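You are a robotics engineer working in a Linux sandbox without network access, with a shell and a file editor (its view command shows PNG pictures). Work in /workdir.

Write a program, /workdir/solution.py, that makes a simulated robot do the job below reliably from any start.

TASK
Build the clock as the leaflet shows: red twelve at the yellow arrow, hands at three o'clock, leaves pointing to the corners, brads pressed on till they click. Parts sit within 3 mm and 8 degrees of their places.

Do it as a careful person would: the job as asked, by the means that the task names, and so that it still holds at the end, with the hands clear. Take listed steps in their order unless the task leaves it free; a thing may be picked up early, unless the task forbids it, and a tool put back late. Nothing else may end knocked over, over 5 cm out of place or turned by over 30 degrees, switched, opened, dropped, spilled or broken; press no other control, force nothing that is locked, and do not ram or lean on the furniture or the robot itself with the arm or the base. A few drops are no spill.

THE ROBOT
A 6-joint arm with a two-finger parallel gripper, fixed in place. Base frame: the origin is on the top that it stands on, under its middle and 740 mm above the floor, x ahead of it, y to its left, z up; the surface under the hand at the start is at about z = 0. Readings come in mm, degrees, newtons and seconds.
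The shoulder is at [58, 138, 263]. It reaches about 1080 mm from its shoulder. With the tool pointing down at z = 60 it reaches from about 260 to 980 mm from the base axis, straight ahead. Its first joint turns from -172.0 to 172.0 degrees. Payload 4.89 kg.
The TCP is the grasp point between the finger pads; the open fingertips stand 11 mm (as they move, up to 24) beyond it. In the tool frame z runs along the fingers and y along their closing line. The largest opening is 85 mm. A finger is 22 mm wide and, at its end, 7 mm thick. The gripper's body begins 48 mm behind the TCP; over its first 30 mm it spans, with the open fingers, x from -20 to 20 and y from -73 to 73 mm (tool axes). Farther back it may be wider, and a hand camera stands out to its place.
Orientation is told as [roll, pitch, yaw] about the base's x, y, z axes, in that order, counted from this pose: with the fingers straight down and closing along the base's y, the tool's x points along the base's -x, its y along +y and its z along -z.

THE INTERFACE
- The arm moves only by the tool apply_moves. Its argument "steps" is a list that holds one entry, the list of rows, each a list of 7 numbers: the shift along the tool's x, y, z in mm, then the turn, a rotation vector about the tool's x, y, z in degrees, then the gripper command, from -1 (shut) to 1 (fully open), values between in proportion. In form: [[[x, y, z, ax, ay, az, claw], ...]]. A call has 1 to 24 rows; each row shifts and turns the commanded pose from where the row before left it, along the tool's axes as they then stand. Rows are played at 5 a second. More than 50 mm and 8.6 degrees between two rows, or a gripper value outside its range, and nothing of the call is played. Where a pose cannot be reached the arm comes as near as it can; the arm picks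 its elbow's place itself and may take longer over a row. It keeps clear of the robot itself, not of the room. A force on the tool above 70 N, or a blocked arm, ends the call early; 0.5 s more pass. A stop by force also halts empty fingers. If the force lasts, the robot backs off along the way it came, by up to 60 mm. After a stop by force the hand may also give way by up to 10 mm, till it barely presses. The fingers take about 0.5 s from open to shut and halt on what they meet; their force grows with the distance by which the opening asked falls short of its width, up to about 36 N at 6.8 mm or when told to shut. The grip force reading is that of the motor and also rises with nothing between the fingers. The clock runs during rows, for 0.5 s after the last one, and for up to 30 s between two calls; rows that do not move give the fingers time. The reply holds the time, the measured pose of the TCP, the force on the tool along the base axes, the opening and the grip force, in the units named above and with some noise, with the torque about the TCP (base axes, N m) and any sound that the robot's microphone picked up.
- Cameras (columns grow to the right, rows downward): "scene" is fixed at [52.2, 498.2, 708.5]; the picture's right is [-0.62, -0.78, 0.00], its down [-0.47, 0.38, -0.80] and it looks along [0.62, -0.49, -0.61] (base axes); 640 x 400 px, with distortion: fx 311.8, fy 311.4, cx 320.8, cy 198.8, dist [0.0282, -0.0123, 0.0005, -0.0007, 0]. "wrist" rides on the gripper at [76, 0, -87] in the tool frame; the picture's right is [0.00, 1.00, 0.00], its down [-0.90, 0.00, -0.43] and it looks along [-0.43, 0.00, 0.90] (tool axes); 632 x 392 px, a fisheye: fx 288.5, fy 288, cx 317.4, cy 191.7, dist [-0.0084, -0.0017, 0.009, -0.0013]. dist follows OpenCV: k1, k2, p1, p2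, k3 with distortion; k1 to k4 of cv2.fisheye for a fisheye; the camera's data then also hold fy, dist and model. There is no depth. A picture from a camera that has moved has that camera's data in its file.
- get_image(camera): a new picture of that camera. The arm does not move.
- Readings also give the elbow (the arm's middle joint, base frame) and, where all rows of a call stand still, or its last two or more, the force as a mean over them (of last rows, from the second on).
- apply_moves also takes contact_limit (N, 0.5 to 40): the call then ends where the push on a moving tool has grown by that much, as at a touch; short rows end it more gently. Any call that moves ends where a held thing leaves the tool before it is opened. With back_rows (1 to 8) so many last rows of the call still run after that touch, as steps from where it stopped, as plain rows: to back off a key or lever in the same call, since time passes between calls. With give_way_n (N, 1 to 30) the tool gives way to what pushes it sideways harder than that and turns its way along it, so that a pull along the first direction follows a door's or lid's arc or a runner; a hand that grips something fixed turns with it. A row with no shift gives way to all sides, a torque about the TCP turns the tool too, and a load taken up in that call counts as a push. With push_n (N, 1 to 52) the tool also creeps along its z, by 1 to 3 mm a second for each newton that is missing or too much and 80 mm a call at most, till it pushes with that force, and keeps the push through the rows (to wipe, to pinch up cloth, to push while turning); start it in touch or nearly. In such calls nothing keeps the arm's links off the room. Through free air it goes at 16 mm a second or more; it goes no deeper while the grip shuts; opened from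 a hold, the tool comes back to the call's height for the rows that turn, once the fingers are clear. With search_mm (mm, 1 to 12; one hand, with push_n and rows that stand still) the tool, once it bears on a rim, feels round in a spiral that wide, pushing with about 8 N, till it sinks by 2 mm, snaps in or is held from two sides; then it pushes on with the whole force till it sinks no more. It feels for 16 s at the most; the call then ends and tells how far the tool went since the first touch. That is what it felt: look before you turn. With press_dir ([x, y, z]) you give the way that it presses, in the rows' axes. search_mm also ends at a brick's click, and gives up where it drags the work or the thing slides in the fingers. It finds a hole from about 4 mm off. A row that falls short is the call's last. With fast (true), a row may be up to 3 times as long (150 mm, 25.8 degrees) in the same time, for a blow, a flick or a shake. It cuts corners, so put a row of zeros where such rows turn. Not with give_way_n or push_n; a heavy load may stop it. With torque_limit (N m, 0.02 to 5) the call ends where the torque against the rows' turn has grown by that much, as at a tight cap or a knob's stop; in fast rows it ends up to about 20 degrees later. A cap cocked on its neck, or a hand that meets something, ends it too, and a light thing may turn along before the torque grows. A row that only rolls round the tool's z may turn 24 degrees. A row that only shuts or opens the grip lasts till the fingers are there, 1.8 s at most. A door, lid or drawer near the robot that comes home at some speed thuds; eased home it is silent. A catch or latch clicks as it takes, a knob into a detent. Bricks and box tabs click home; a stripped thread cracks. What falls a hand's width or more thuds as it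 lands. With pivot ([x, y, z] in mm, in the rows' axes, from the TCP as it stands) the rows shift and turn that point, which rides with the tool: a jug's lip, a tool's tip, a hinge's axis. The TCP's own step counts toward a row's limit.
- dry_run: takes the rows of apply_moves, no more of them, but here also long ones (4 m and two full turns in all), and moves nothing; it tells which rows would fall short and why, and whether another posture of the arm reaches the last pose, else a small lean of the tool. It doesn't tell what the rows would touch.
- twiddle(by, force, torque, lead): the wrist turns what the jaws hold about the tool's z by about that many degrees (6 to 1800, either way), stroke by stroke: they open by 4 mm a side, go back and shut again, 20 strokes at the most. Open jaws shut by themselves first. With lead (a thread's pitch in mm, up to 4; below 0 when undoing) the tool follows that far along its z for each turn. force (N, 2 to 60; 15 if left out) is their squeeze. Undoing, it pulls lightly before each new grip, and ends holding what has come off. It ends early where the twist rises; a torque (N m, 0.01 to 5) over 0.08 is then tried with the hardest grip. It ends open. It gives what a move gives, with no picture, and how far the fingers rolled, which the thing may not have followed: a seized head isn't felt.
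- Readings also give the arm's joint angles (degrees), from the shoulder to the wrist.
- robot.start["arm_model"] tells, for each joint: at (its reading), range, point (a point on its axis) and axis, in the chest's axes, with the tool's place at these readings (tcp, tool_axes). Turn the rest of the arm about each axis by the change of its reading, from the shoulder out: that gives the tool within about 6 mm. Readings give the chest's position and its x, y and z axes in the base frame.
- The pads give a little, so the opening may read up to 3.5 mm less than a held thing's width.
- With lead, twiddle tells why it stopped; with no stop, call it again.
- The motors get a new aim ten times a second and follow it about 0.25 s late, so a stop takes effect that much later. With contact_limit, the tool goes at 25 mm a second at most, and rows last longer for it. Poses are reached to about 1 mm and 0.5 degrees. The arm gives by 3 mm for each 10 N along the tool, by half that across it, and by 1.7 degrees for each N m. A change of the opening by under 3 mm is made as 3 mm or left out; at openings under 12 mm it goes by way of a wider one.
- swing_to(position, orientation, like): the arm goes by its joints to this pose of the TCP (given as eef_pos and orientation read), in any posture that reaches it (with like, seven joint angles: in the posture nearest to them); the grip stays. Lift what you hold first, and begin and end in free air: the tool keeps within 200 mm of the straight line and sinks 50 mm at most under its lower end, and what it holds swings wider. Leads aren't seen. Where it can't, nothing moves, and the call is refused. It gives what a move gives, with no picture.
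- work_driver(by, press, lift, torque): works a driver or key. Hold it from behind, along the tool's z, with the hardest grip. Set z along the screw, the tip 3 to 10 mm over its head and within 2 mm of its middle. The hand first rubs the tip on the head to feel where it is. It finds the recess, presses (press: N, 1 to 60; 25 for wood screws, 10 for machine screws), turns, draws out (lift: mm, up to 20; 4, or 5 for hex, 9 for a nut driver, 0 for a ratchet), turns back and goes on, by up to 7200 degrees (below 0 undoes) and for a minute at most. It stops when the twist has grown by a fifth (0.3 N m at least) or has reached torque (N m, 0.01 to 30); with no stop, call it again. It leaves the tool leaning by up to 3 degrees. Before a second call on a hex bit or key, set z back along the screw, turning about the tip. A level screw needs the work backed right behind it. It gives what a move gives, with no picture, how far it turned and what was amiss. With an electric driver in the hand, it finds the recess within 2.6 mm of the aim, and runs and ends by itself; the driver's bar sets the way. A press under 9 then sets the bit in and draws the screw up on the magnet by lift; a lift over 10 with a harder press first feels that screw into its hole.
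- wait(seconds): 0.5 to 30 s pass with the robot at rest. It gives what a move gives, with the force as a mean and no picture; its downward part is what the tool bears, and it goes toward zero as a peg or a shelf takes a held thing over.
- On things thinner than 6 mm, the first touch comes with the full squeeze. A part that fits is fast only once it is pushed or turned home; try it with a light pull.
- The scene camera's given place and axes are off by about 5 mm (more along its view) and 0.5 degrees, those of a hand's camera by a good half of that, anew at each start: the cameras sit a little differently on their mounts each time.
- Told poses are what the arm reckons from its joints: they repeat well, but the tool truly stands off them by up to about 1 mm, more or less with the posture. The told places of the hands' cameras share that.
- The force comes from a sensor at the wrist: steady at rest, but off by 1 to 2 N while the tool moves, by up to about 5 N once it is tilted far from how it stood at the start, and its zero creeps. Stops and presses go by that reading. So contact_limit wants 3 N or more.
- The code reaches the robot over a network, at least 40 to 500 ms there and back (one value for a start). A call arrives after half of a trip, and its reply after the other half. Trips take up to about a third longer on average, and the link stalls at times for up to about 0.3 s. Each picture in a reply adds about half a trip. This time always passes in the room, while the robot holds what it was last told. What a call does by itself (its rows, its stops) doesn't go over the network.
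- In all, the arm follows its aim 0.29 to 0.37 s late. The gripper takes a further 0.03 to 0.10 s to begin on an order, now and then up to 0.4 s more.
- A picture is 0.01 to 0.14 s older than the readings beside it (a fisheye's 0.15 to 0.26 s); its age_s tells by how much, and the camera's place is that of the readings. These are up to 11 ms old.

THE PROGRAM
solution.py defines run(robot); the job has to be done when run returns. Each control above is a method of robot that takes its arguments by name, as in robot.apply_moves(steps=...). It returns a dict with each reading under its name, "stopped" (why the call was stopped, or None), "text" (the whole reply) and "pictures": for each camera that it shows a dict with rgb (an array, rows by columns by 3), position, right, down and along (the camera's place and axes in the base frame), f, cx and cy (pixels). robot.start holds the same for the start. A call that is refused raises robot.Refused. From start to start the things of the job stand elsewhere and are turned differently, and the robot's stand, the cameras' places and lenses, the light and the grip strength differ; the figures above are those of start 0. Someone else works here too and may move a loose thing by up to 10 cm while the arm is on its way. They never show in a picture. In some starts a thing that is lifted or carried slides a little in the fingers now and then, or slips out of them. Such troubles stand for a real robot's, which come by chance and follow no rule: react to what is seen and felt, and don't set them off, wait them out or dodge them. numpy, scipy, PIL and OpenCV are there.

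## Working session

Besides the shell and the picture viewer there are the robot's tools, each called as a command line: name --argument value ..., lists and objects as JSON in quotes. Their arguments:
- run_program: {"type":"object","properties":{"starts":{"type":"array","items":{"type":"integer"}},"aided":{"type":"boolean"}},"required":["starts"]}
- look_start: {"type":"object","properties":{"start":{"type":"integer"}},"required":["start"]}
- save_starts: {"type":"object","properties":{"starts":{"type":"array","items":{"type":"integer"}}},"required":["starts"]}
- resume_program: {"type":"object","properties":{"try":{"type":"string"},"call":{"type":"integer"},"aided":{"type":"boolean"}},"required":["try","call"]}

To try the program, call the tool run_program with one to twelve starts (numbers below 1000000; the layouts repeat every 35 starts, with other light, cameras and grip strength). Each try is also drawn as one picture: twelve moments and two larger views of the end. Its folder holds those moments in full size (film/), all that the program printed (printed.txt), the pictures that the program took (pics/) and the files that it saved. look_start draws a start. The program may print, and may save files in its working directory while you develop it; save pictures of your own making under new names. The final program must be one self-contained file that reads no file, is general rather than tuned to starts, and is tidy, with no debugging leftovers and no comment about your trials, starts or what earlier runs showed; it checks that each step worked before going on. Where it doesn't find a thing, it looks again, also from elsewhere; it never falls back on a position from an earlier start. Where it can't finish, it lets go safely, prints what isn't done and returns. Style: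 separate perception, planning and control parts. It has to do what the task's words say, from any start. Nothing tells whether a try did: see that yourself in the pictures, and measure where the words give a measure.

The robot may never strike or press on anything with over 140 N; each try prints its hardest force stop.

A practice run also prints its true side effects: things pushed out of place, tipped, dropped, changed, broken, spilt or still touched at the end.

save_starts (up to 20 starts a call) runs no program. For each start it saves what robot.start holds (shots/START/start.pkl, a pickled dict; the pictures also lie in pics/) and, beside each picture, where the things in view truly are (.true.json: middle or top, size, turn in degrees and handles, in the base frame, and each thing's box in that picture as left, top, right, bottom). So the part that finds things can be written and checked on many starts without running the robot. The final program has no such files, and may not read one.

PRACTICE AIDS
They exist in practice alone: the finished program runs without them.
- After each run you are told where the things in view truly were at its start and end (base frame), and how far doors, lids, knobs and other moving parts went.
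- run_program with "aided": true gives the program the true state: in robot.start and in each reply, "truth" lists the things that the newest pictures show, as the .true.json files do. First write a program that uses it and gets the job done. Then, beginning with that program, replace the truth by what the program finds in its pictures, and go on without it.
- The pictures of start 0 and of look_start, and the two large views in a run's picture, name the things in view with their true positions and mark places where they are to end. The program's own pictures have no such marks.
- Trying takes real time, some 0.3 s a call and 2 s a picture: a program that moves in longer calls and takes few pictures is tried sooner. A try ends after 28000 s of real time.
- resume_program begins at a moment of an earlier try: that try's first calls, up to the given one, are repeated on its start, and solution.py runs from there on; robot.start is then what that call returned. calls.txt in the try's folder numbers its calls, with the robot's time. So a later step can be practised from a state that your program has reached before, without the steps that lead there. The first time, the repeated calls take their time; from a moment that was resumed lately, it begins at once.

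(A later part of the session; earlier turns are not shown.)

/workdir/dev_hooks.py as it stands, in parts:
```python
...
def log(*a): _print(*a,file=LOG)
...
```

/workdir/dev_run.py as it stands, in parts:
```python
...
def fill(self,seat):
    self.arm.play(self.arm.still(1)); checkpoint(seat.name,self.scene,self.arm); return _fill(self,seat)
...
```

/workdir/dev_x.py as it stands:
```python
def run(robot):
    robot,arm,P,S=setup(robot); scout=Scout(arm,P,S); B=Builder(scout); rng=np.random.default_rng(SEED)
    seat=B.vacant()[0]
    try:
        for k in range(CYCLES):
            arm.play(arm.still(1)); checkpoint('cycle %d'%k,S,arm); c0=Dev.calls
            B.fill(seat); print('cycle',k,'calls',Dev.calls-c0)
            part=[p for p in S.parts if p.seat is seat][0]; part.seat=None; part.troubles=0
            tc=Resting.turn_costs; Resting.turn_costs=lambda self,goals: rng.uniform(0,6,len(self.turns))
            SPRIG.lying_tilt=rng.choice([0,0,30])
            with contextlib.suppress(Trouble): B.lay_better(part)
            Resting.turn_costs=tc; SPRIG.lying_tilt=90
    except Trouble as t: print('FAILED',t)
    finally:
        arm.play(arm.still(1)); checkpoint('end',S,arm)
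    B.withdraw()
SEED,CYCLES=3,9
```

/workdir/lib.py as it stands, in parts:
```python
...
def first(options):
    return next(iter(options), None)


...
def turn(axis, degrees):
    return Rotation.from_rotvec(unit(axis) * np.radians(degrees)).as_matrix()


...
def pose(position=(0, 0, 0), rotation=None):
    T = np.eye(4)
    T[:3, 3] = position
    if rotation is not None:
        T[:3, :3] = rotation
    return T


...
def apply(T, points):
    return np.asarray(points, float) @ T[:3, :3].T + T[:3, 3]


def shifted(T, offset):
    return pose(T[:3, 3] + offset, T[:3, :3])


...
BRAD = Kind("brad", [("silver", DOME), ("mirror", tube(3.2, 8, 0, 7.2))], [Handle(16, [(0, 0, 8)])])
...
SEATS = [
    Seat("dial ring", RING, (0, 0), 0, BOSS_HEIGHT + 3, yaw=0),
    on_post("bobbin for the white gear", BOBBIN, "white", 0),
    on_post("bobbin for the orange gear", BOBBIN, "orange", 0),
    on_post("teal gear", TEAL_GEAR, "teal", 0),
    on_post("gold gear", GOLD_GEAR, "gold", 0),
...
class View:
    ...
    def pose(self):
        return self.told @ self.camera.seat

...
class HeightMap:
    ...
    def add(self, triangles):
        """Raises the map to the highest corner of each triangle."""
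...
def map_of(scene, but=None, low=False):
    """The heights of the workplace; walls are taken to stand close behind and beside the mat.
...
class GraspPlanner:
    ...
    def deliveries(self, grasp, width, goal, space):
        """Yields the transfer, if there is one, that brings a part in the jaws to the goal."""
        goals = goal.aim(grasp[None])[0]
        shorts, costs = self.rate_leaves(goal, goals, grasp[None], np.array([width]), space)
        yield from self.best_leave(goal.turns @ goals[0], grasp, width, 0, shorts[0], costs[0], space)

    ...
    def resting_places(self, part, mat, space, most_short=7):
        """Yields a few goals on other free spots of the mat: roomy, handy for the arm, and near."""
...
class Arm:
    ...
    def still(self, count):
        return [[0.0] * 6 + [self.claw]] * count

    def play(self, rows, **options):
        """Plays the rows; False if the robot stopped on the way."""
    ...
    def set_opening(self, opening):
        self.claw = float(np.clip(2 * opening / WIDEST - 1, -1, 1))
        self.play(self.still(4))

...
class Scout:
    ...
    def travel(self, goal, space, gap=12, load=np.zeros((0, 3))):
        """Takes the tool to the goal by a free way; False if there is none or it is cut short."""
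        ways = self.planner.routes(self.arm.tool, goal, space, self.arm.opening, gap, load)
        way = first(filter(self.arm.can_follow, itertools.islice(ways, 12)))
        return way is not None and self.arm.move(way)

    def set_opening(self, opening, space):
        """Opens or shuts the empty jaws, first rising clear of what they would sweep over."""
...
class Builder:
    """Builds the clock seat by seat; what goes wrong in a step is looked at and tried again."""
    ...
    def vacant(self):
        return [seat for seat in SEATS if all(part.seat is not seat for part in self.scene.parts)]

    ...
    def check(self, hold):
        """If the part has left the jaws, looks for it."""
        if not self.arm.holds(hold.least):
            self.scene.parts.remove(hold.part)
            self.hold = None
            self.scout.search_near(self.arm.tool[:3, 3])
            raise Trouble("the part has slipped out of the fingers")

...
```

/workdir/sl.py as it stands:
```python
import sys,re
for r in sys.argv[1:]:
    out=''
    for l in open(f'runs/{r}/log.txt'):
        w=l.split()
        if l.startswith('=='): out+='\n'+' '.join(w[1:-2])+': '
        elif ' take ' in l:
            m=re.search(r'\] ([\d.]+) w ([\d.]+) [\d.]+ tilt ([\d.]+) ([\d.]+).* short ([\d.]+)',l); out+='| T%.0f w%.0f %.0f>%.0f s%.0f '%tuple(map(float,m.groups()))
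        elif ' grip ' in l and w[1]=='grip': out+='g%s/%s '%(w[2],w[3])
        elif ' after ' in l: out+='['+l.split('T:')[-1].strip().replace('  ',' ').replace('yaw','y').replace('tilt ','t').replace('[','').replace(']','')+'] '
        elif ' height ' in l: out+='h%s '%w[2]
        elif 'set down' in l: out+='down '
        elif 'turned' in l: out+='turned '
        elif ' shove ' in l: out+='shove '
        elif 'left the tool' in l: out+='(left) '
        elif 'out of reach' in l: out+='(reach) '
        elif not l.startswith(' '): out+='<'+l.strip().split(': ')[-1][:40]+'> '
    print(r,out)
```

```bash
cd /workdir && cat src/n_builder.py src/z_run.py
```

```text
# ======================================================================================
# The job: taking each part to its seat, and checking it there.
# ======================================================================================

class Hold:
    """A part in the jaws: the tool's pose in its frame, its width there, and the opening under
    which the jaws can no longer have it as they took it."""

    def __init__(self, part, grasp, width, least):
        self.part, self.grasp, self.width, self.least = part, grasp, width, least


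class Builder:
    """Builds the clock seat by seat; what goes wrong in a step is looked at and tried again."""

    TRIES = 16
    ASIDES = (0, 0, 1.8, -1.8, 3.4, -3.4)
    PUSHES, PRESSES = (4, 7, 10, 10, 10), (15, 28, 40, 52)
    BACK = pose(-GraspPlanner.APPROACH * Z)

    def __init__(self, scout):
        self.scout, self.arm, self.scene = scout, scout.arm, scout.scene
        self.grasps, self.hold = GraspPlanner(scout.planner), None

    def vacant(self):
        return [seat for seat in SEATS if all(part.seat is not seat for part in self.scene.parts)]

    def build(self):
        """Fills the seats in order, then puts right whatever the last look finds amiss."""
        for _ in range(5):
            for seat in self.vacant():
                self.fill(seat)
            amiss = self.audit()
            if not amiss:
                return
            for part in amiss:
                self.put_right(part)
        raise Trouble(f"the {amiss[0].kind.name} does not sit as it should")

    def withdraw(self):
        """Sets down what the jaws may still hold, and takes the hand up and clear."""
        arm = self.arm
        if self.hold is not None:
            with contextlib.suppress(Trouble):
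                self.set_down(self.hold)
        arm.lift(max(0, 120 - arm.tool[2, 3]))
        arm.set_opening(WIDEST)

    def fill(self, seat):
        """Puts a part into the seat, trying again in other ways if that doesn't work."""
        for _ in range(self.TRIES):
            part = self.scout.find(seat)
            if part is None:
                raise Trouble(f"no loose {seat.kind.name} is to be found")
            try:
                if self.put_in(part, seat):
                    part.seat = seat
                    return
            except Trouble as trouble:
                part.troubles += 1
                print(f"{seat.name}: {trouble}")
        raise Trouble(f"the {seat.name} could not be put in place")

    def put_in(self, part, seat):
        """Takes the part to its seat, or a step toward that; True once it sits there."""
        scene, clicks = self.scene, self.arm.clicks
        if not scene.sits(part, seat):
            transfer = self.plan(part, seat) if len(part.failed) < 3 else None
            if transfer is None:
                self.rearrange(part)
                return False
            self.assemble(self.take(part, transfer), seat, transfer)
        self.confirm(part, seat)
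        for _ in range(2):
            if (scene.is_home(part, seat) and abs(scene.askew(part, seat)) > 4.5
                    and self.turn_round(part, seat)):
                self.confirm(part, seat)
        if part.kind is BRAD and scene.sits(part, seat) and self.arm.clicks == clicks:
            self.snap(part)
        return scene.sits(part, seat)

    def plan(self, part, seat):
        """The move into the seat. A sprig that can't go in as it belongs goes in turned at first,
        and then less so with every move."""
        scene, space, swings = self.scene, map_of(self.scene, part), [0]
        if part.kind is SPRIG:
            askew = abs(scene.askew(part, seat)) if scene.is_home(part, seat) else FREE_SWING
            swings += [askew - 15] * int(askew > 30)
        return first(transfer for swing in swings for transfer in
                     self.grasps.transfers(part, Assembling(seat, scene.plaque, swing), space))

    # ---- taking, carrying and setting down --------------------------------------------

    def grip(self, part, transfer):
        """Measures a part once more from close by, and shuts the jaws on it."""
        arm, scene, width = self.arm, self.scene, transfer.width
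        space, planned = map_of(scene), part.pose @ transfer.grasp
        note("take", part.kind.name, part.pose[:3, 3], part.tilt, "w", width, transfer.gap, "tilt", angle(planned[:3, 2], -Z), angle((transfer.goal @ transfer.grasp)[:3, 2], -Z), "tip", apply(transfer.grasp, fingertip(width) * Z), "short", transfer.short)
        self.scout.set_opening(width + 2 * transfer.gap, space)
        if not self.scout.travel(planned @ self.BACK, space):
            part.failed.append(planned)
            raise Trouble("the hand found no way to the part")
        part.doubted = not (scene.measure(part, self.scout.picture()) or part.doubted)
        if part.doubted:
            self.scout.review(part)
            raise Trouble("the part does not seem to lie as it did")
        tool = part.pose @ transfer.grasp
        note("measured", tool[:3, 3] - planned[:3, 3], turn_between(planned, tool), truth(part.kind, part.pose))
        arrived = arm.reach(tool, 5, contact_limit=4) or distance(arm.tool, tool) < 1.5
        grasp = transfer.grasp @ pose(apply(invert(tool), arm.tool[:3, 3]) * (1, 0, 1))
        if arrived:
            arm.squeeze(part.kind.squeezes(width))
        narrowest = 0.62 * width - 1 if part.kind.is_soft else width - 3
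        gripped = arrived and arm.holds(narrowest) and arm.opening < width + 2
        note("grip", arm.opening, arm.reply["finger_force"], apply(invert(tool), arm.tool[:3, 3]))
        if not gripped:
            part.failed.append(planned)
            self.let_go(width if arrived else arm.opening - 2 * GraspPlanner.RELEASE_GAP)
            self.scout.review(part)
            raise Trouble("the jaws did not close on the part as planned")
        self.hold = Hold(part, grasp, width, arm.opening - 4.5)
        return self.hold

    def take(self, part, transfer):
        """Grips a part and lifts it clear."""
        hold, corners = self.grip(part, transfer), apply(part.pose, part.kind.corners)
        self.arm.lift(10 + max(0, map_of(self.scene, part).at(corners, 3).max() - corners[:, 2].min()))
        part.close_views = []
        self.check(hold)
        return hold

    def check(self, hold):
        """If the part has left the jaws, looks for it."""
        if not self.arm.holds(hold.least):
            self.scene.parts.remove(hold.part)
            self.hold = None
            self.scout.search_near(self.arm.tool[:3, 3])
            raise Trouble("the part has slipped out of the fingers")

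    def carry(self, hold, goal, space):
        """Takes the held part to a pose; False if there is no way."""
        load = apply(invert(hold.grasp), hold.part.kind.corners)
        arrived = self.scout.travel(goal @ hold.grasp, space, 9, load)
        self.check(hold)
        return arrived

    def let_go(self, width):
        self.hold = None
        self.arm.set_opening(width + 2 * GraspPlanner.RELEASE_GAP)
        self.arm.move([self.arm.tool @ self.BACK], 12)

    def set_down(self, hold, transfer=None):
        """Sets the held part down on a free spot, and looks how it has come to lie."""
        arm, part, space = self.arm, hold.part, map_of(self.scene, hold.part)
        others = (other for goal in self.grasps.resting_places(part, self.scene.mat, space, 16)
                  for other in self.grasps.deliveries(hold.grasp, hold.width, goal, space))
        for transfer in itertools.chain(filter(None, [transfer]), others):
            if self.carry(hold, shifted(transfer.goal, (transfer.short + 16) * Z), space):
                arm.feel_to(shifted(arm.tool, -(16 if transfer.short else 19) * Z))
                break
        else:
            arm.feel_to(shifted(arm.tool, -arm.tool[2, 3] * Z), 4)
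        part.pose, part.failed = arm.tool @ invert(hold.grasp), []
        note("set down", part.pose[:3, 3], part.tilt)
        self.let_go(hold.width)
        self.scout.review(part)

    def rearrange(self, part):
        """Gets a part that can't go straight to its seat to lie better: sets it down elsewhere,
        more nearly upright, or clears its neighbours away, or else pushes one of them aside."""
        crowd = sorted((other for other in self.scene.parts if other.seat is None
                        and other.covers(part.middle, part.kind.radius + 25)),
                       key=lambda other: distance(other.pose, part.pose))
        for move in (self.lay_better, self.shove):
            for other in crowd:
                if move(other):
                    return
        part.failed = []
        self.scout.review(part)
        raise Trouble("there is no way to grip the part")

    def lay_better(self, part):
        """Moves a part to a free spot of the mat; False if there is no grasp for that."""
        space = map_of(self.scene, part)
        transfer = len(part.failed) < 5 and first(
            transfer for goal in self.grasps.resting_places(part, self.scene.mat, space)
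            for transfer in self.grasps.transfers(part, goal, space))
        if transfer:
            self.set_down(self.take(part, transfer), transfer)
        return bool(transfer)

    def shove(self, part):
        """Tips a part over, or pushes it to a handier spot, with the shut fingertips; False if
        there is no room for that."""
        arm, space = self.arm, map_of(self.scene)
        pushes = itertools.chain(self.grasps.topplings(part, self.scene),
                                 self.grasps.shoves(part, self.scene))
        for start, end in itertools.islice(pushes, 4):
            self.scout.set_opening(0, space)
            if self.scout.travel(start @ self.BACK @ self.BACK, space):
                if arm.reach(start, 5, contact_limit=4):
                    arm.feel_to(end, 4)
                    note("shove", start[:3, 3], end[:3, 3], arm.tool[:3, 3])
                    way, pushed = unit((end - start)[:3, 3]), distance(start, arm.tool) - 11
                    part.pose = shifted(part.pose, np.clip(pushed, 0, GraspPlanner.SHOVE) * way)
                    part.failed = []
                    arm.move([shifted(arm.tool, -4 * way)])
                arm.move([arm.tool @ self.BACK @ self.BACK], 12)
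                self.scout.review(part)
                return True
        return False

    # ---- seating -----------------------------------------------------------------------

    def assemble(self, hold, seat, transfer):
        """Brings the held part into its seat and lets go, or else sets it down."""
        scene, part = self.scene, hold.part
        home = invert(scene.plaque) @ transfer.goal
        for attempt, aside in enumerate(self.ASIDES):
            home = self.line_up(hold, seat, home, attempt > 0)
            if home is None:
                break
            tool = scene.plaque @ home @ hold.grasp
            engaged = self.lower(hold, seat, shifted(tool, aside * unit(tool[:3, 0] * (1, 1, 0))))
            if engaged or not self.arm.holds(hold.least):
                part.pose = scene.plaque @ home
                return self.let_go(hold.width)
            self.arm.lift(8)
        self.set_down(hold)
        raise Trouble("the part did not go into its seat")

    def line_up(self, hold, seat, home, wary):
        """The pose on the plaque to which the held part can now be lowered, or None.

        A sprig goes in about as it has come to lie in the jaws, since the fingers have little room."""
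        scene = self.scene
        for _ in range(3):
            if not self.hover(hold, seat, home, wary):
                break
            if hold.part.kind is not SPRIG:
                return home
            askew = turn_between(scene.plaque @ seat.pose, self.arm.tool @ invert(hold.grasp))[2]
            goal = Assembling(seat, scene.plaque, 90, askew * (abs(askew) > 8))
            transfer = first(self.grasps.deliveries(hold.grasp, hold.width, goal, map_of(scene, hold.part)))
            if transfer is None:
                break
            home = invert(scene.plaque) @ transfer.goal
            note("line up", askew, turn_between(seat.pose, home)[2], transfer.short)
            if abs(turn_between(seat.pose, home)[2] - askew) < 10:
                return home
        return None

    def hover(self, hold, seat, home, wary):
        """Brings the held part over its seat, and measures both; False if that doesn't work.

        The first look is from above all posts, in case the plaque has been moved, and the plaque
        is measured only from where the camera looks down on it."""
        scene, kind = self.scene, hold.part.kind
        low, looking_down = seat.entry + 10, 115 - apply(home @ hold.grasp, CAMERA_PLACE)[2]
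        arriving = distance(self.arm.tool, scene.plaque @ home @ hold.grasp) > low + 10
        high = max(low, looking_down, (62 - seat.pose[2, 3]) * arriving)
        for height in [high, low] if high > low + 8 else [low]:
            for _ in range(3):
                if not self.carry(hold, shifted(scene.plaque @ home, height * Z), map_of(scene, hold.part)):
                    return False
                view = self.scout.picture()
                held = apply(view.tool @ invert(hold.grasp), kind.solid)
                if height < looking_down - 20 or scene.follow_plaque([view], [held]):
                    break
                self.scout.find_plaque_again()
            else:
                return False
        note("before", truth(kind, view.tool @ invert(hold.grasp), view.tool))
        grasp = scene.in_hand(kind, view, hold.grasp, hold.width, wary)
        hold.grasp = hold.grasp if grasp is None else grasp
        note("after ", truth(kind, view.tool @ invert(hold.grasp), view.tool))
        return grasp is not None

    def lower(self, hold, seat, tool):
        """Lowers the tool nearly to this pose, as the fingers allow; True if the part engages.

        A part that touches on the way is pushed harder as long as it gets on; a soft one only once
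        it has entered. One that lands beside its hole or post tells how far down it reaches."""
        arm, kind = self.arm, hold.part.kind
        low = max(1.6, self.grasps.shortfalls(tool[None], hold.width, map_of(self.scene, hold.part))[0])
        arm.reach(shifted(tool, (seat.entry + 4) * Z), 5, contact_limit=4)
        note("above", (arm.tool - tool)[:2, 3])
        height, engaged = np.inf, np.clip(low + 2, seat.entry - 7, seat.entry - 2.5)
        for force in self.PUSHES:
            touched = arm.feel_to(shifted(arm.tool, (tool[2, 3] + low - arm.tool[2, 3]) * Z), force=force)
            before, height = height, arm.tool[2, 3] - tool[2, 3]
            note("height", height, low, arm.force)
            at_rim = touched and -2.3 < height - seat.entry < (3.1 if kind.has_stem else 7)
            stuck = at_rim and (kind.is_soft or height > before - 0.4)
            if stuck or height < min(engaged, max(low + 2, seat.entry / 2)):
                break
        if at_rim and kind is not RING:
            hold.grasp = shifted(hold.grasp, (height - seat.entry + 0.4) * Z)
        return height < engaged

    def confirm(self, part, seat):
        """Measures a part that should be in its seat; if it isn't there, looks for it."""
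        scene, scout = self.scene, self.scout
        views = [scout.picture()]
        scene.follow_plaque(views, [part.solid])
        seen = scene.on_seat(part, seat, views)
        if seen.quality < SURE or not scene.sits(seen, seat):
            views = scout.look_round(part.middle, 135 + part.kind.radius / 2)
            scene.follow_plaque(views, [part.solid])
            seen = scene.on_seat(part, seat, views)
        note("seated", truth(part.kind, seen.pose), truth(part.kind, scene.plaque @ seat.pose))
        if seen.quality < LIKELY:
            scout.review(part)
            raise Trouble("the part is not in its seat")
        part.pose, part.close_views, part.failed = seen.pose, views, []

    def snap(self, brad):
        """Presses a brad with the shut fingertips, harder and harder, until it clicks."""
        arm, space, clicks = self.arm, map_of(self.scene), self.arm.clicks
        top = np.array([*brad.pose[:2, 3], brad.solid[..., 2].max()])
        self.scout.set_opening(0, space)
        for tool in self.grasps.pressings(top, yaw_of(arm.tool), space):
            if self.scout.travel(shifted(tool, 10 * Z), space, 5):
                arm.feel_to(shifted(tool, -3 * Z))
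                for force in self.PRESSES:
                    if arm.clicks == clicks:
                        arm.press(force)
                        note("press", force, arm.tool[2, 3] - tool[2, 3])
                arm.lift(30)
                break
        if arm.clicks == clicks:
            raise Trouble("the brad did not click")

    # ---- the last look -----------------------------------------------------------------

    def audit(self):
        """Looks at the parts that later work may have disturbed; gives those that sit badly."""
        scene, amiss = self.scene, []
        for seats in AUDITS:
            middle = np.mean([(scene.plaque @ seat.pose)[:3, 3] for seat in seats], axis=0)
            views = self.scout.look_round(middle, 165)
            scene.follow_plaque(views)
            for part in [part for part in scene.parts if part.seat in seats]:
                seen = scene.on_seat(part, part.seat, views)
                note("audit", part.seat.name, truth(part.kind, seen.pose))
                if seen.quality > LIKELY and scene.sits(seen, part.seat):
                    part.pose = seen.pose
                else:
                    amiss.append(part)
        return amiss

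    def put_right(self, part):
        """Turns a clock hand to its hour, or marks a flower or sprig to be seated anew."""
        if part.kind in CLOCK_HANDS:
            part.pose = self.scene.on_seat(part, part.seat, self.scout.look_round(part.middle, 150)).pose
            self.turn_round(part, part.seat)
        elif part.kind.has_stem:
            part.seat = None
            self.scout.review(part)

    def turn_round(self, part, seat):
        """Turns a part in its seat the way that it has to point; False if that can't be done."""
        if part.kind is SPRIG:
            return self.turn_sprig(part, seat)
        return part.kind is not RING and self.turn_hand(part, seat)

    def turn_sprig(self, sprig, seat):
        """Takes a sprig by its hub and turns it in its eyelet."""
        scene, space = self.scene, map_of(self.scene, sprig)
        transfer = first(self.grasps.transfers(sprig, Turning(seat, scene.plaque), space))
        if transfer is None:
            return False
        hold = self.grip(sprig, transfer)
        askew, raised = scene.askew(sprig, seat), shifted(self.arm.tool, max(1, transfer.short) * Z)
        arc = turns_about(sprig.pose[:3, 3], np.linspace(0, -askew, 2 + int(abs(askew) / 6)))
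        self.arm.move(arc @ raised, 4, contact_limit=6)
        note("turned sprig", askew, transfer.short, self.arm.reply["force"])
        sprig.pose = self.arm.tool @ invert(hold.grasp)
        self.let_go(hold.width)
        return True

    def turn_hand(self, hand, seat):
        """Takes the blade of a clock hand between the fingertips and swings it to its hour."""
        arm, space = self.arm, map_of(self.scene, hand)
        home, askew = self.scene.plaque @ seat.pose, self.scene.askew(hand, seat)
        along = max(26, hand.kind.corners[:, 1].max() - 15)
        for side in (0, 180):
            grasp = pose((0, along, fingertip(8) - 1), turn(Z, 90 + side) @ TOOL_DOWN)
            arc = home @ spins(np.linspace(askew, 0, 2 + int(abs(askew) / 6))) @ grasp
            self.scout.set_opening(24, space)
            if self.grasps.workable(arc, space, 24).all() and self.scout.travel(arc[0] @ self.BACK, space):
                if arm.reach(arc[0], 5, contact_limit=4):
                    arm.set_opening(15)
                    arm.move(arc, 4, contact_limit=6)
                    arm.reach(arc[-1])
                    arm.set_opening(4)
                    note("turned", askew, arm.opening, apply(invert(arc[-1]), arm.tool[:3, 3]))
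                hand.pose = home
                self.let_go(14)
                return True
        return False
def run(robot):
    scout = Scout(Arm(robot), Planner(Kinematics(robot.start)), Scene())
    builder = Builder(scout)
    try:
        scout.find_workplace()
        builder.build()
        print("The clock is built.")
    except (Trouble, robot.Refused) as trouble:
        left = ", ".join(seat.name for seat in builder.vacant()) or "nothing"
        print(f"Not finished: {trouble}. Still to be put in place: {left}.")
    builder.withdraw()
```

```bash
cd /workdir && cat dev_drop.py; echo -----; cat dev_run.py; echo -----; cat mk.py; echo ----; cat final.py; echo ----; cat nc.sh; grep "^== " runs/050_start76/log.txt
```

```text
def run(robot):
    robot,arm,P,S=setup(robot); scout=Scout(arm,P,S); B=Builder(scout)
    scout.find_workplace(); rng=np.random.default_rng(int(S.plaque[0,3]*100)); out=[]
    arm.play(arm.still(1)); checkpoint('begin',S,arm)
    brads=[p for p in S.parts if p.kind is BRAD]; gone=[]
    for k,p in enumerate(brads):
        try:
            space=map_of(S,p)
            tr=first(t for g in B.grasps.resting_places(p,S.mat,space) for t in B.grasps.transfers(p,g,space))
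            hold=B.take(p,tr); goal=tr.goal.copy()
            if k in (1,3): goal[:3,3]=apply(S.plaque,(rng.uniform(-90,90),rng.uniform(-60,60),0))
            tool=shifted(goal,rng.uniform(35,60)*Z)@hold.grasp
            tool=tool@pose(rotation=turn(Y,rng.choice([-45,-30,30,45])))
            if not scout.travel(tool,space,9): log('no travel')
            spot=apply(arm.tool,20*Z); S.parts.remove(p); B.hold=None
            arm.set_opening(40); arm.play(arm.still(8))
            far=scout.look_round(np.array([*spot[:2],MAT_TOP]),230,35)
            known=[q.middle for q in S.parts if q.kind is BRAD]+gone
            T=[t for t in Dev.truth if t['name'].startswith('silver') and all(np.linalg.norm(t['centre']-q)>8 for q in known)]
            target=np.array(T[0]['centre'] if T else [*spot[:2],S.floor_at(spot)[0]+8],float); near=[]
            for az in (0,90,180,270):
                near+=scout.look_at(target,139,map_of(S),14,-Z+0.8*turn(Z,az)@X)
                T=[t for t in Dev.truth if t['name'].startswith('silver') and all(np.linalg.norm(t['centre']-q)>8 for q in known)] or T
                if T: target=np.array(T[0]['centre'],float)
            gone.append(target); log('drop',k,spot,T[:1])
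            out.append(dict(spot=spot,truth=T[:1],far=[v.number for v in far],near=[v.number for v in near]))
            arm.play(arm.still(1)); checkpoint('drop',S,arm); out[-1]['ck']=Dev.calls
            pickle.dump(out,open('drops.pkl','wb'))
        except Trouble as t: log(t)
-----
_fill,_audit=Builder.fill,Builder.audit
def fill(self,seat):
    self.arm.play(self.arm.still(1)); checkpoint(seat.name,self.scene,self.arm); return _fill(self,seat)
def audit(self):
    self.arm.play(self.arm.still(1)); checkpoint('audit',self.scene,self.arm); r=_audit(self)
    if r: print('audit',[p.seat.name for p in r])
    return r
Builder.fill,Builder.audit=fill,audit
def run(robot):
    robot,arm,P,S=setup(robot); scout=Scout(arm,P,S); B=Builder(scout)
    try:
        if S.plaque is None: scout.find_workplace()
        B.build(); print('BUILT')
    except Trouble as t: print('FAILED',t)
    finally:
        arm.play(arm.still(1)); checkpoint('end',S,arm)
    B.withdraw()
-----
# mk.py dev_file [run checkpoint [call]]
import sys,subprocess,pickle,base64
files=['dev_hooks.py']
if len(sys.argv)>2:
    C,_=pickle.load(open(f'runs/{sys.argv[2]}/ck.pkl','rb')); n=int(sys.argv[3])
    open('dev_state.py','w').write('STATE=%r\n'%base64.b64encode(pickle.dumps((int(sys.argv[-1]),C[n]))).decode()); files.append('dev_state.py')
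subprocess.run(['./build.sh',*files,sys.argv[1]])
----
# builds the tidy solution.py: the sources without their note(...) lines
import glob,re
parts=[]
for f in sorted(glob.glob('src/[a-z]_*.py')):
    parts.append('\n'.join(l for l in open(f).read().strip('\n').split('\n') if not re.match(r'\s*note\(',l)))
s='\n\n\n'.join(parts)+'\n'
assert 'note(' not in s and 'truth' not in s
open('solution.py','w').write(s); compile(s,'solution.py','exec'); print(len(s.split('\n')),'lines')
----
python3 sl.py "$@" | awk '{n=gsub(/\|/,"|"); m=gsub(/ h[0-9-]/,"&"); if (n>1||m>1||/</||/^0/) print}'
== #80 dial ring t=135 cpu=99/259MB
== #104 bobbin for the white gear t=178 cpu=101/259MB
== #132 bobbin for the orange gear t=224 cpu=105/259MB
== #161 teal gear t=275 cpu=107/267MB
== #180 gold gear t=302 cpu=109/267MB
== #207 white gear t=344 cpu=113/267MB
== #229 orange gear t=379 cpu=115/267MB
== #258 hour hand t=423 cpu=119/267MB
== #280 minute hand t=463 cpu=121/267MB
== #301 brad of the teal gear t=499 cpu=124/277MB
== #328 brad of the gold gear t=539 cpu=126/285MB
== #354 brad of the white gear t=576 cpu=128/285MB
== #388 brad of the orange gear t=625 cpu=130/285MB
== #418 brad of the hands t=669 cpu=132/285MB
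== #447 blue flower t=710 cpu=134/285MB
== #467 upper red flower t=741 cpu=136/298MB
== #488 yellow flower t=776 cpu=139/311MB
== #511 lower red flower t=816 cpu=142/318MB
== #531 upper leaves t=849 cpu=145/318MB
== #611 lower leaves t=1012 cpu=177/324MB
== #676 audit t=1125 cpu=189/390MB
== #695 end t=1157 cpu=196/390MB
```

```bash
cd /workdir && cat src/i_grasps.py
```

```text
# ======================================================================================
# Planning: how to take a part so that it can be put where it belongs.
# ======================================================================================

def surface_points(triangles, spacing=1.5):
    count = int(np.linalg.norm(triangles - np.roll(triangles, 1, axis=1), axis=2).max() / spacing) + 2
    a, b = np.triu_indices(count + 1)
    shares = np.stack([a, b - a, count - b], axis=1) / count
    points = (shares @ triangles).reshape(-1, 3)
    return points[np.unique((points / spacing).round(), axis=0, return_index=True)[1]]


def stem_hidden(kind, tools):
    """For tool poses in a part's frame, whether the part hides its own stem from the camera."""
    triangles = kind.shape.triangles
    return kind.has_stem & hidden_behind(triangles[triangles[..., 2].min(axis=1) > -1], -8 * Z,
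                                         placed_by(tools, CAMERA_PLACE[None])[:, 0])


def twelve_hidden(kind, tools):
    """For tool poses in a part's frame, whether it is the ring with its twelve far from the camera."""
    return (kind is RING) & (np.sum((TWELVE - tools[:, :3, 3]) * tools[:, :3, 0], axis=1) < 25)


def bearing_cost(lines, across, depth, aside):
    """What it costs that pads which reach this deep cover only so much of the lines.

    They have to reach past a line, in the direction across it, or a round part is squeezed out."""
    cost, past = abs(aside) / 4 + 0.15 * max(0, 4 - depth), 2.6 * np.abs(across)
    for line in lines:
        length = 0.5 * len(line)
        covered = 0.5 * np.sum((line[:, 2] + past[2] < depth - 0.3)
                               & (np.abs(line[:, 0] - aside) + past[0] < 11))
        if covered < min(3.9, 0.6 * length) or depth > len(lines[0]) / 4 + 5:
            return np.inf
        cost += 0.5 * max(0, min(0.85 * length, 9) - covered)
    return cost


@functools.lru_cache(None)
def grasps_of(kind):
    """Every way to hold a part: tool poses in the part's frame, their widths and their costs."""
    surface = surface_points(kind.solid)
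    poses, widths, costs = [], [], []
    for handle in kind.handles:
        centre, sides = pose(np.concatenate(handle.lines).mean(axis=0)), handle.sides
        tip = fingertip(handle.width * (0.75 if kind.is_soft else 1))
        for pitch, flip in itertools.product(np.arange(-180, 180, 6.0), (0, 180)[:1 + bool(handle.offset)]):
            level = centre @ pose(rotation=turn(Y, pitch) @ turn(Z, flip) @ TOOL_DOWN)
            lines = [apply(invert(level), line) for line in handle.lines]
            tools = sides @ level @ pose((5 - tip) * Z)
            blind = 1.8 * (stem_hidden(kind, tools) | twelve_hidden(kind, tools))
            in_the_way = []
            for side in sides[:1] if kind.is_round else sides:
                points = apply(invert(side @ level), surface)
                out = np.abs(points[:, 1]) - handle.width / 2
                in_the_way.append(points[(out > (2 if kind.is_soft and handle.offset else 0.7)) & (out < 14)])
            for depth, aside in itertools.product(np.arange(-1.5, 12.1, 1.0), (0, -2, 2, -4, 4, -7.5, 7.5)):
                cost = handle.awkward + bearing_cost(lines, level[0, :3], depth, aside)
                if np.isfinite(cost):
                    free = np.resize([not np.any((np.abs(points[:, 0] - aside) < 11.8)
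                                                 & (points[:, 2] < depth + 1.2))
                                      for points in in_the_way], len(sides))
                    poses.append(sides[free] @ level @ pose((aside, 0, depth - tip)))
                    widths += [handle.width] * free.sum()
                    costs.append(cost + blind[free])
    return np.concatenate(poses).astype(np.float32), np.array(widths), np.concatenate(costs)


class Transfer:
    """A planned move of a part: the grasp in its frame, the jaws' width and the gap a side as they
    come, the part's pose at the goal, and how far above that the fingertips let it come."""

    def __init__(self, grasp, width, gap, goal, short):
        self.grasp, self.width, self.gap, self.goal, self.short = grasp, width, gap, goal, short


class Assembling:
    """The goal of putting a part into its seat, at best turned by askew from how it belongs, and
    at most by the swing from that."""

    def __init__(self, seat, plaque, swing=0, askew=0):
        self.placed, self.kind = plaque @ seat.pose, seat.kind
        self.most_short = seat.entry - min(0.4 * seat.entry, 7)
        turns = askew + 15 * np.arange(-(swing // 15), swing // 15 + 1)
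        turns = np.arange(-165, 181, 15) if seat.any_turn else turns[np.abs(turns) <= FREE_SWING]
        self.turns = turns_about(self.placed[:3, 3], turns)
        self.costs = np.abs(turns - askew) / 30 * (not seat.any_turn)

    def aim(self, grasps):
        """For each grasp, the part's pose at the goal and what the tool's tilt there costs."""
        goals = np.tile(self.placed, (len(grasps), 1, 1))
        if self.kind is BOBBIN:
            goals[grasps[:, 2, 2] > 0] = self.placed @ pose(2 * BOBBIN.middle, turn(X, 180))
        return goals, tilt_costs(goals @ grasps)

    def turn_costs(self, goals):
        return self.costs


class Turning(Assembling):
    """The goal of turning a part round in its seat, held at the seat's axis."""

    def aim(self, grasps):
        goals, costs = super().aim(grasps)
        off_axis = np.abs(np.sum(grasps[:, :3, 1] * grasps[:, :3, 3], axis=1))
        return goals, np.where(off_axis < 1, costs, np.inf)


class Resting:
    """The goal of setting a part down on a free spot, as nearly upright as it can lie.

    sides are the level directions from which a leaning hand can take it up again."""

    def __init__(self, kind, spot, sides, most_short):
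        self.kind, self.spot, self.sides, self.most_short = kind, spot, sides, most_short
        self.turns = turns_about(spot, range(0, 360, 15))

    def aim(self, grasps):
        pitches = np.arange(-60, 61, 6.0)
        tools = np.array([turn(Y, pitch) @ TOOL_DOWN for pitch in pitches])
        rotations = tools @ grasps[:, None, :3, :3].transpose(0, 1, 3, 2)
        ups = rotations[..., 2, :]
        tilts = angle(np.abs(ups) if self.kind is BOBBIN else ups, Z)
        amiss = np.minimum(np.abs(tilts - self.kind.lying_tilt), 98) / 4.5
        falls_back = np.clip(tilts - 98, 0, 12)
        on_its_tip = 8 * np.maximum(0, -ups[..., 1]) * (not self.kind.is_round)
        costs = (pitches / 40) ** 2 + amiss + falls_back + on_its_tip
        goals = np.tile(np.eye(4), (len(grasps), 1, 1))
        goals[:, :3, :3] = rotations[np.arange(len(grasps)), costs.argmin(axis=1)]
        goals[:, :3, 3] = self.spot - goals[:, :3, :3] @ self.kind.middle
        goals[:, 2, 3] = self.spot[2] - np.min(goals[:, 2, :3] @ self.kind.corners.T, axis=1)
        return goals, costs.min(axis=1)

    def turn_costs(self, goals):
        """What it costs that a lying part's top points to a side from which it can't be taken."""
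        tops = (self.turns @ goals[:, None])[..., :3, 2] * (1, 1, 0)
        facing = np.max(unit(tops) @ self.sides.T, axis=-1, initial=0)
        return 4 * (facing < 0.98) * (np.linalg.norm(tops, axis=-1) > 0.5)


def tilt_costs(tools):
    tilts, rolls = angle(tools[:, :3, 2], -Z), np.abs(90 - angle(tools[:, :3, 1], Z))
    return np.where((tilts < 64) & (rolls < 30), (tilts / 32) ** 2 + (rolls / 12) ** 2, np.inf)


class GraspPlanner:
    """Searches the grasps of a part for the best one that works at both ends of its move."""

    APPROACH = 32.0
    RELEASE_GAP = 3.5
    SHOVE = 36.0
    # How the fingers may lean in a shove: along its way and across it.
    LEANS = ((0, 0), (0.4, 0), (0, 0.4), (0, -0.4), (-0.4, 0), (0, 1), (0, -1), (0, 1.6), (0, -1.6))
    # Gap a side, room round and room under the fingertips, and the cost of making do with that.
    ROOMS = ((5.5, 3, 1.8, 0), (5.5, 2, 0.9, 0.5), (4, 1, 0.9, 1.3), (2.5, 1, 0.4, 2.5))

    def __init__(self, planner):
        self.planner = planner

    def workable(self, tools, space, opening):
        """Which poses the arm can come to along the fingers, and leave straight upward."""
        good = np.ones(len(tools), bool)
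        for back, up in ((0, 0), (self.APPROACH, 0), (0, 30)):
            if good.any():
                there = tools[good] @ pose(-back * Z)
                there[:, 2, 3] += up
                good[good] = self.planner.arm_clear(there, space, opening)
        return good

    def rate_takes(self, tools, width, space):
        """The gap with which the fingertips fit round a part in each pose, and its cost."""
        gaps, costs = np.zeros(len(tools)), np.full(len(tools), np.inf)
        todo = np.flatnonzero(space.clearance(tools, pad_points(width, 2.5)[::7], 0) > 0)
        for gap, margin, above, cost in self.ROOMS:
            fits = space.clearance(tools[todo], pad_points(width, gap), margin) > above
            gaps[todo[fits]], costs[todo[fits]] = gap, cost
            todo = todo[~fits]
        return gaps, costs

    def shortfalls(self, tools, width, space):
        """How far above each pose the tool has to stay for its fingertips to open freely."""
        points = pad_points(width, self.RELEASE_GAP)
        tips = points[points[:, 2] > points[:, 2].max() - 8]
        return np.maximum(0, 0.8 - space.clearance(tools, tips, 2))

    def transfers(self, part, goal, space):
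        """Yields the transfers that work, about the best first, shunning grasps like failed ones."""
        grasps, widths, costs = grasps_of(part.kind)
        costs = costs + tilt_costs(part.pose @ grasps)
        for tool in part.failed:
            costs = costs + 3 * (np.einsum("nij,ij->n", (part.pose @ grasps)[:, :3, :3], tool[:3, :3]) > 2.8)
        index = np.flatnonzero(np.isfinite(costs))
        goals, goal_costs = goal.aim(grasps[index])
        keep = np.isfinite(goal_costs)
        index, goals, costs = index[keep], goals[keep], (costs[index] + goal_costs)[keep]
        grasps, widths, gaps = grasps[index].astype(float), widths[index], np.zeros(len(index))
        for width in set(widths):
            gaps[widths == width], extra = self.rate_takes(part.pose @ grasps[widths == width],
                                                           width, space)
            costs[widths == width] += extra
        order = np.argsort(costs)[:np.isfinite(costs).sum()]
        for chunk in batches(order, 400):
            takes = part.pose @ grasps[chunk]
            shorts, totals = self.rate_leaves(goal, goals[chunk], grasps[chunk], widths[chunk], space)
            totals += (costs[chunk] + self.twist_costs(takes))[:, None]
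            ranked = np.argsort(totals.min(axis=1))[:np.isfinite(totals.min(axis=1)).sum()]
            for batch in batches(ranked, 60):
                opening = np.max((widths + 2 * gaps)[chunk[batch]], initial=0)
                for k in batch[self.workable(takes[batch], space, opening)]:
                    n = chunk[k]
                    yield from self.best_leave(goal.turns @ goals[n], grasps[n], widths[n], gaps[n],
                                               shorts[k], totals[k], space)

    def deliveries(self, grasp, width, goal, space):
        """Yields the transfer, if there is one, that brings a part in the jaws to the goal."""
        goals = goal.aim(grasp[None])[0]
        shorts, costs = self.rate_leaves(goal, goals, grasp[None], np.array([width]), space)
        yield from self.best_leave(goal.turns @ goals[0], grasp, width, 0, shorts[0], costs[0], space)

    def rate_leaves(self, goal, goals, grasps, widths, space):
        """For each grasp and each turn of the goal, the shortfall there and the cost."""
        leaves = goal.turns @ (goals @ grasps)[:, None]
        shorts = np.zeros(leaves.shape[:2])
        for width in set(widths):
            shorts[widths == width] = self.shortfalls(leaves[widths == width].reshape(-1, 4, 4), width,
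                                                      space).reshape(-1, leaves.shape[1])
        costs = self.twist_costs(leaves) + goal.turn_costs(goals) + 0.25 * shorts
        return shorts, np.where(shorts < goal.most_short, costs, np.inf)

    def best_leave(self, goals, grasp, width, gap, shorts, costs, space):
        """A list with the transfer to the cheapest of these goals that works, or an empty one."""
        options = np.argsort(costs)[:np.isfinite(costs).sum()]
        tools = goals[options] @ grasp
        tools[:, 2, 3] += shorts[options]
        return [Transfer(grasp, width, gap, goals[k], shorts[k])
                for k in options[self.workable(tools, space, width + 2 * self.RELEASE_GAP)][:1]]

    def twist_costs(self, tools):
        """The cost of turning the last joint from the middle of its range, steep near its ends."""
        twists = np.abs(self.planner.kinematics.twists(tools))
        return (twists / 200) ** 2 + np.maximum(0, twists - 148) / 4

    def spot_costs(self, spots, part, space):
        """How cramped and how unhandy for the arm these spots on the mat's level are for a part."""
        room = sum(0.5 * (space.at(spots, round(part.kind.radius) + extra) < spots[:, 2] + 1)
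                   for extra in range(6, 70, 12))
        reach = np.linalg.norm((spots - self.planner.kinematics.points[0])[:, :2], axis=1)
        return ((reach - 540) / 190) ** 2 - room, room > 0

    def open_sides(self, spot, space):
        """The level directions from which a leaning hand comes at a spot with room to spare."""
        sides = spins(range(0, 360, 15))[:, :3, 0]
        tools = np.array([tool_pose(spot + 30 * (Z + side), heading(side), -Z - side) for side in sides])
        good = self.workable(tools, space, 55) & (self.twist_costs(tools) < 1)
        return sides[good & np.roll(good, 1) & np.roll(good, -1)]

    def resting_places(self, part, mat, space, most_short=7):
        """Yields a few goals on other free spots of the mat: roomy, handy for the arm, and near."""
        grid = np.array(list(itertools.product(range(-400, 401, 16), range(-150, 151, 15), [0])))
        spots = apply(mat, grid[(np.abs(grid[:, :2]) + part.kind.radius + 10 < MAT_HALF).all(axis=1)])
        costs, free = self.spot_costs(spots, part, space)
        away = np.linalg.norm(spots - part.middle, axis=1)
        costs = np.where(free, costs + away / 300 + (away < 50), np.inf)
        for _ in range(3):
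            spot = spots[costs.argmin()]
            if np.isfinite(costs.min()):
                yield Resting(part.kind, spot, self.open_sides(spot, space), most_short)
            costs[np.linalg.norm(spots - spot, axis=1) < 70] = np.inf

    def pressings(self, point, yaw, space):
        """Tool poses with the shut fingertips on a point: the upright ones first, then leaning ones."""
        outward = unit((point - self.planner.kinematics.points[0]) * (1, 1, 0))
        tools = np.array([tool_pose(point, yaw + swing, -Z - lean * outward)
                          for lean in (0, 0.1, 0.2, 0.3, -0.15, -0.3, 0.4)
                          for swing in (0, 45, -45, 90, -90)]) @ pose(-fingertip(0) * Z)
        return tools[self.workable(tools, space, 0)]

    def topplings(self, part, scene):
        """Yields the tool's first and last pose for tipping a clock hand from its side onto its foot."""
        if part.kind in CLOCK_HANDS and 60 < part.tilt < 120:
            space, way = map_of(scene, part), -unit(part.pose[:3, 2] * (1, 1, 0))
            tip = part.middle - 16 * way + (fingertip(0) + 3.5) * Z
            for side in (90, -90):
                start = tool_pose(tip, heading(way) + side)
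                path = np.array([start, shifted(start, 17 * way + 2 * Z)])
                if (self.workable(path, space, 0) & (space.clearance(path, pad_points(0), 2) > 1)).all():
                    yield path[0], path[-1]

    def shoves(self, part, scene):
        """Yields the tool's first and last pose for pushing a part aside with the shut fingertips."""
        space, low, low_without = map_of(scene, part), map_of(scene, None, True), map_of(scene, part, True)
        corners = apply(part.pose, part.kind.corners)
        foot = np.array([*part.middle[:2], corners[:, 2].min()])
        ways = spins(range(0, 360, 15))[:, :3, 0]
        costs = self.spot_costs(foot + self.SHOVE * ways + MAT_TOP * Z, part, space)[0]
        costs += [np.mean(space.at(corners + self.SHOVE * way, 12) > 60) for way in ways]
        for way in ways[np.argsort(costs)]:
            steps = np.linspace(0.2, 1, 9)[:, None] * self.SHOVE * way
            if (low_without.at(corners + steps[:, None]) > np.maximum(corners[:, 2], foot[2] + 3) + 2).any():
                continue
            aside, rear = np.cross(Z, way), np.min((corners - foot) @ way)
            for (ahead, across), side, back in itertools.product(self.LEANS, (90, -90, 0, 180), (11, 18, 26)):
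                start = tool_pose(foot + (rear - back) * way, heading(way) + side,
                                  ahead * way + across * aside - Z) @ pose(-fingertip(0) * Z)
                path = np.array([shifted(start, step) for step in np.linspace(0, steps[-1] + back * way, 12)])
                lack = 1.5 - min(low.clearance(path[:1], pad_points(0), 2)[0],
                                 low_without.clearance(path, pad_points(0), 2).min())
                path[:, 2, 3] += lack
                if (lack < max(7, np.ptp(corners[:, 2]) - 12) and self.workable(path[[0, -1]], space, 0).all()):
                    yield path[0], path[-1]
                    break
```

```bash
cd /workdir && cp -r src src_v33 && cat > dev_drop2.py <<'EOF'
_assemble=Builder.assemble; DROPPED=set()
def assemble(self,hold,seat,transfer):
    if seat.kind is BRAD and seat.name not in DROPPED:
        DROPPED.add(seat.name); S,arm=self.scene,self.arm; rng=np.random.default_rng(len(DROPPED)+int(S.plaque[0,3])); space=map_of(S,hold.part)
        goal=first(t for g in self.grasps.resting_places(hold.part,S.mat,space) for t in self.grasps.deliveries(hold.grasp,hold.width,g,space)).goal.copy()
        if len(DROPPED)%2==0: goal[:3,3]=apply(S.plaque,(rng.choice([-95,95]),rng.uniform(-60,60),0))
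        tool=shifted(goal,rng.uniform(35,60)*Z)@hold.grasp@pose(rotation=turn(Y,rng.choice([-45,-30,30,45])))
        self.scout.travel(tool,space,9); arm.set_opening(40); arm.play(arm.still(4)); arm.set_opening(0); log('DROPPED',arm.tool[:3,3])
        self.check(hold)
    return _assemble(self,hold,seat,transfer)
Builder.assemble=assemble
SEATS_ALL=list(SEATS)
def build(self):
    for seat in self.vacant():
        if seat.kind is BRAD: self.fill(seat)
Builder.build=build
EOF
cat dev_drop2.py dev_run.py > dev_x.py; python3 mk.py dev_x.py 050_start76 301; cat dev_hooks.py; cat sl.py
```

```text
import pickle, base64, time, resource
np.set_printoptions(suppress=True, linewidth=170, precision=2)
class Dev:
    calls=0; views=[]; start=None; verbose=False; truth=None
LOG=open('log.txt','w',buffering=1)
_print=print
def print(*a): _print(*a); _print(*a,file=LOG)
def log(*a): _print(*a,file=LOG)
def note(*a): log('   ',Dev.calls,*[round(float(x),2) if isinstance(x,(float,np.floating)) else tuple(round(float(y),2) if isinstance(y,(float,np.floating)) else y for y in x) if isinstance(x,tuple) else {k:v for k,v in x.items() if k not in BORING} if isinstance(x,dict) else x for x in a])
BORING=('stopped','text','time_s','eef_pos','orientation','force','ft_torque','opening','finger_force','joint angles','elbow','chest position','chest axes','pictures','truth','mean force','stops so far',"joints allow a turn about the tool's z of")
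class Counted:
    def __init__(self, robot):
        self._r=robot; self.start=robot.start; self.Refused=robot.Refused
    def __getattr__(self, name):
        f=getattr(self._r,name)
        def call(**k):
            Dev.calls+=1; r=f(**k)
            if r.get('truth'): Dev.truth=r['truth']['things'] if isinstance(r['truth'],dict) else r['truth']
            if name=='dry_run':
                if 'would fall short' in r: log('   #%d dry'%Dev.calls,r['would fall short'][:110])
            elif name!='get_image':
                extra={a:str(b)[:150] for a,b in r.items() if a not in BORING and 'as much as was asked' not in str(b)}
                if Dev.verbose or extra:
                    log('   #%d'%Dev.calls,{a:b for a,b in k.items() if a not in('steps','press_dir')} or '',r['eef_pos'],'F',r['force'],'op',r['opening'],r['finger_force'],extra or r['stopped'] or '')
            return r
        return call
_picture=Arm.picture
def picture(self,camera):
    v=_picture(self,camera); Dev.views.append((Dev.calls,v.tool,v.opening)); v.number=Dev.calls; return v
Arm.picture=picture
def dump_scene(S):
    return dict(plaque=S.plaque,mat=S.mat,leaflet=S.leaflet,racks=S.racks,seat=S.camera.seat,chroma=S.camera.mat_chroma,
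        parts=[(p.kind.name,p.pose,p.quality,p.seat and p.seat.name) for p in S.parts])
def load_scene(d,S):
    S.plaque,S.mat,S.leaflet,S.racks,S.camera.seat,S.camera.mat_chroma=(d[k] for k in ('plaque','mat','leaflet','racks','seat','chroma'))
    KK={k.name:k for k in KINDS}; SS={s.name:s for s in SEATS}; S.parts=[]
    for n,p,q,s in d['parts']:
        S.parts.append(Part(KK[n],p,q)); S.parts[-1].seat=SS.get(s)
    return S
CKS={}
def checkpoint(name,S,arm):
    CKS[Dev.calls]=dict(dump_scene(S),name=name,claw=arm.claw,start={k:Dev.start[k] for k in ('arm_model','chest position','chest axes')})
    pickle.dump((CKS,Dev.views),open('ck.pkl','wb')); log('== #%d %s t=%.0f cpu=%.0f/%dMB'%(Dev.calls,name,arm.reply['time_s'],time.process_time(),resource.getrusage(0).ru_maxrss>>10))
def setup(robot):
    robot=Counted(robot); arm=Arm(robot); S=Scene(); Dev.start=robot.start
    if 'STATE' in globals():
        Dev.calls,d=pickle.loads(base64.b64decode(STATE)); load_scene(d,S); Dev.start=d['start']; arm.claw=d['claw']
    return robot,arm,Planner(Kinematics(Dev.start)),S
TN={'dial ring':'cream','hour hand':'short','minute hand':'long','bobbin':'wooden','brad':'silver','leaf sprig':'green'}
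def truth(kind,placed,tool=None):
    if not Dev.truth: return ''
    w=kind.name.split(); c=apply(placed,(kind.corners.min(0)+kind.corners.max(0))/2)
    T=[t for t in Dev.truth if t['name'].split()[0]==TN.get(kind.name,w[0])]
    if not T: return 'T:none'
    t=min(T,key=lambda t:np.linalg.norm(t['centre']-c)); d=t['centre']-c
    if tool is not None: d=d@tool[:3,:3]
    return 'T:%s yaw%+.1f tilt %d/%.0f'%(d.round(1),0 if kind.is_round and kind is not RING else wrap(t['yaw']-heading(placed[:3,0])),t['tilt'],angle(placed[:3,2],Z))
import sys,re
for r in sys.argv[1:]:
    out=''
    for l in open(f'runs/{r}/log.txt'):
        w=l.split()
        if l.startswith('=='): out+='\n'+' '.join(w[1:-2])+': '
        elif ' take ' in l:
            m=re.search(r'\] ([\d.]+) w ([\d.]+) [\d.]+ tilt ([\d.]+) ([\d.]+).* short ([\d.]+)',l); out+='| T%.0f w%.0f %.0f>%.0f s%.0f '%tuple(map(float,m.groups()))
        elif ' grip ' in l and w[1]=='grip': out+='g%s/%s '%(w[2],w[3])
        elif ' after ' in l: out+='['+l.split('T:')[-1].strip().replace('  ',' ').replace('yaw','y').replace('tilt ','t').replace('[','').replace(']','')+'] '
        elif ' height ' in l: out+='h%s '%w[2]
        elif 'set down' in l: out+='down '
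        elif 'turned' in l: out+='turned '
        elif ' shove ' in l: out+='shove '
        elif 'left the tool' in l: out+='(left) '
        elif 'out of reach' in l: out+='(reach) '
        elif not l.startswith(' '): out+='<'+l.strip().split(': ')[-1][:40]+'> '
    print(r,out)
```

resume_program --try "050_start76" --call 301 --aided true

```text
start 76: the program crashed; ended at 612 s after 59 calls; force stops 0; side effects: clock brad1 is still touched; picture: runs/052_start76/film.png
truly, at the start (base frame, mm): clock plaque middle [405.0, 60.0, 35.0], turned 134.0 degrees; cream dial ring middle [283.0, -120.0, 12.0], turned -95.0 degrees; short hour hand middle [565.0, 218.0, 13.0], turned -45.0 degrees; long minute hand middle [632.0, 285.0, 12.0], turned -45.0 degrees; gold gear middle [682.0, 95.0, 14.0], turned -135.0 degrees; teal gear middle [608.0, 155.0, 14.0], turned 60.0 degrees; orange gear middle [668.0, 256.0, 14.0], turned -120.0 degrees; wooden bobbin middle [774.0, 269.0, 15.0], turned 162.0 degrees; white gear middle [805.0, 214.0, 14.0], turned -51.0 degrees; wooden bobbin middle [789.0, 80.0, 7.0], turned 93.0 degrees; red cast flower middle [385.0, -216.0, 28.0], turned -135.0 degrees; yellow cast flower middle [266.0, -296.0, 24.0], turned 36.0 degrees; red cast flower middle [336.0, -265.0, 28.0], turned -135.0 degrees; blue cast flower middle [435.0, -166.0, 28.0], turned -135.0 degrees; green leaf sprig middle [173.0, -193.0, 26.0], turned 135.0 degrees; green leaf sprig middle [223.0, -243.0, 26.0], turned 135.0 degrees
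truly, at the end (base frame, mm): clock plaque middle [405.0, 60.0, 35.0], turned 134.0 degrees; cream dial ring middle [404.0, 60.0, 32.0], turned 134.0 degrees; short hour hand middle [397.0, 71.0, 43.0], turned 42.0 degrees; long minute hand middle [388.0, 45.0, 50.0], turned 132.0 degrees; gold gear middle [436.0, -46.0, 34.0], turned -167.0 degrees; teal gear middle [513.0, 32.0, 34.0], turned 45.0 degrees; orange gear middle [469.0, -1.0, 47.0], turned -151.0 degrees; wooden bobbin middle [394.0, -27.0, 35.0], turned 127.0 degrees; white gear middle [395.0, -27.0, 47.0], turned -82.0 degrees; wooden bobbin middle [468.0, -1.0, 35.0], turned 51.0 degrees; red cast flower middle [385.0, -216.0, 28.0], turned -135.0 degrees; yellow cast flower middle [266.0, -296.0, 24.0], turned 36.0 degrees; red cast flower middle [336.0, -265.0, 28.0], turned -135.0 degrees; blue cast flower middle [435.0, -166.0, 28.0], turned -135.0 degrees; green leaf sprig middle [173.0, -193.0, 26.0], turned 135.0 degrees; green leaf sprig middle [223.0, -243.0, 26.0], turned 135.0 degrees
brad of the teal gear: the part has slipped out of the fingers
Traceback (most recent call last):
  File "solution.py", line 2815, in run
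    B.build(); print('BUILT')
    ~~~~~~~^^
  File "solution.py", line 2801, in build
    if seat.kind is BRAD: self.fill(seat)
                          ~~~~~~~~~^^^^^^
  File "solution.py", line 2805, in fill
    self.arm.play(self.arm.still(1)); checkpoint(seat.name,self.scene,self.arm); return _fill(self,seat)
                                                                                        ~~~~~^^^^^^^^^^^
  File "solution.py", line 2364, in fill
    if self.put_in(part, seat):
       ~~~~~~~~~~~^^^^^^^^^^^^
  File "solution.py", line 2380, in put_in
    self.assemble(self.take(part, transfer), seat, transfer)
    ~~~~~~~~~~~~~^^^^^^^^^^^^^^^^^^^^^^^^^^^^^^^^^^^^^^^^^^^
  File "solution.py", line 2796, in assemble
    return _assemble(self,hold,seat,transfer)
  File "solution.py", line 2528, in assemble
    home = self.line_up(hold, seat, home, attempt > 0)
  File "solution.py", line 2546, in line_up
    if not self.hover(hold, seat, home, wary):
           ~~~~~~~~~~^^^^^^^^^^^^^^^^^^^^^^^^
  File "solution.py", line 2576, in hover
    if height < looking_down - 20 or scene.follow_plaque([view], [held]):
                                     ~~~~~~~~~~~~~~~~~~~^^^^^^^^^^^^^^^^
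  File "solution.py", line 1295, in follow_plaque
    note("plaque", score, (placed - self.plaque)[:3, 3], "JUMP" * jumped)
                                                         ~~~~~~~^~~~~~~~
TypeError: can't multiply sequence by non-int of type 'numpy.bool'
```

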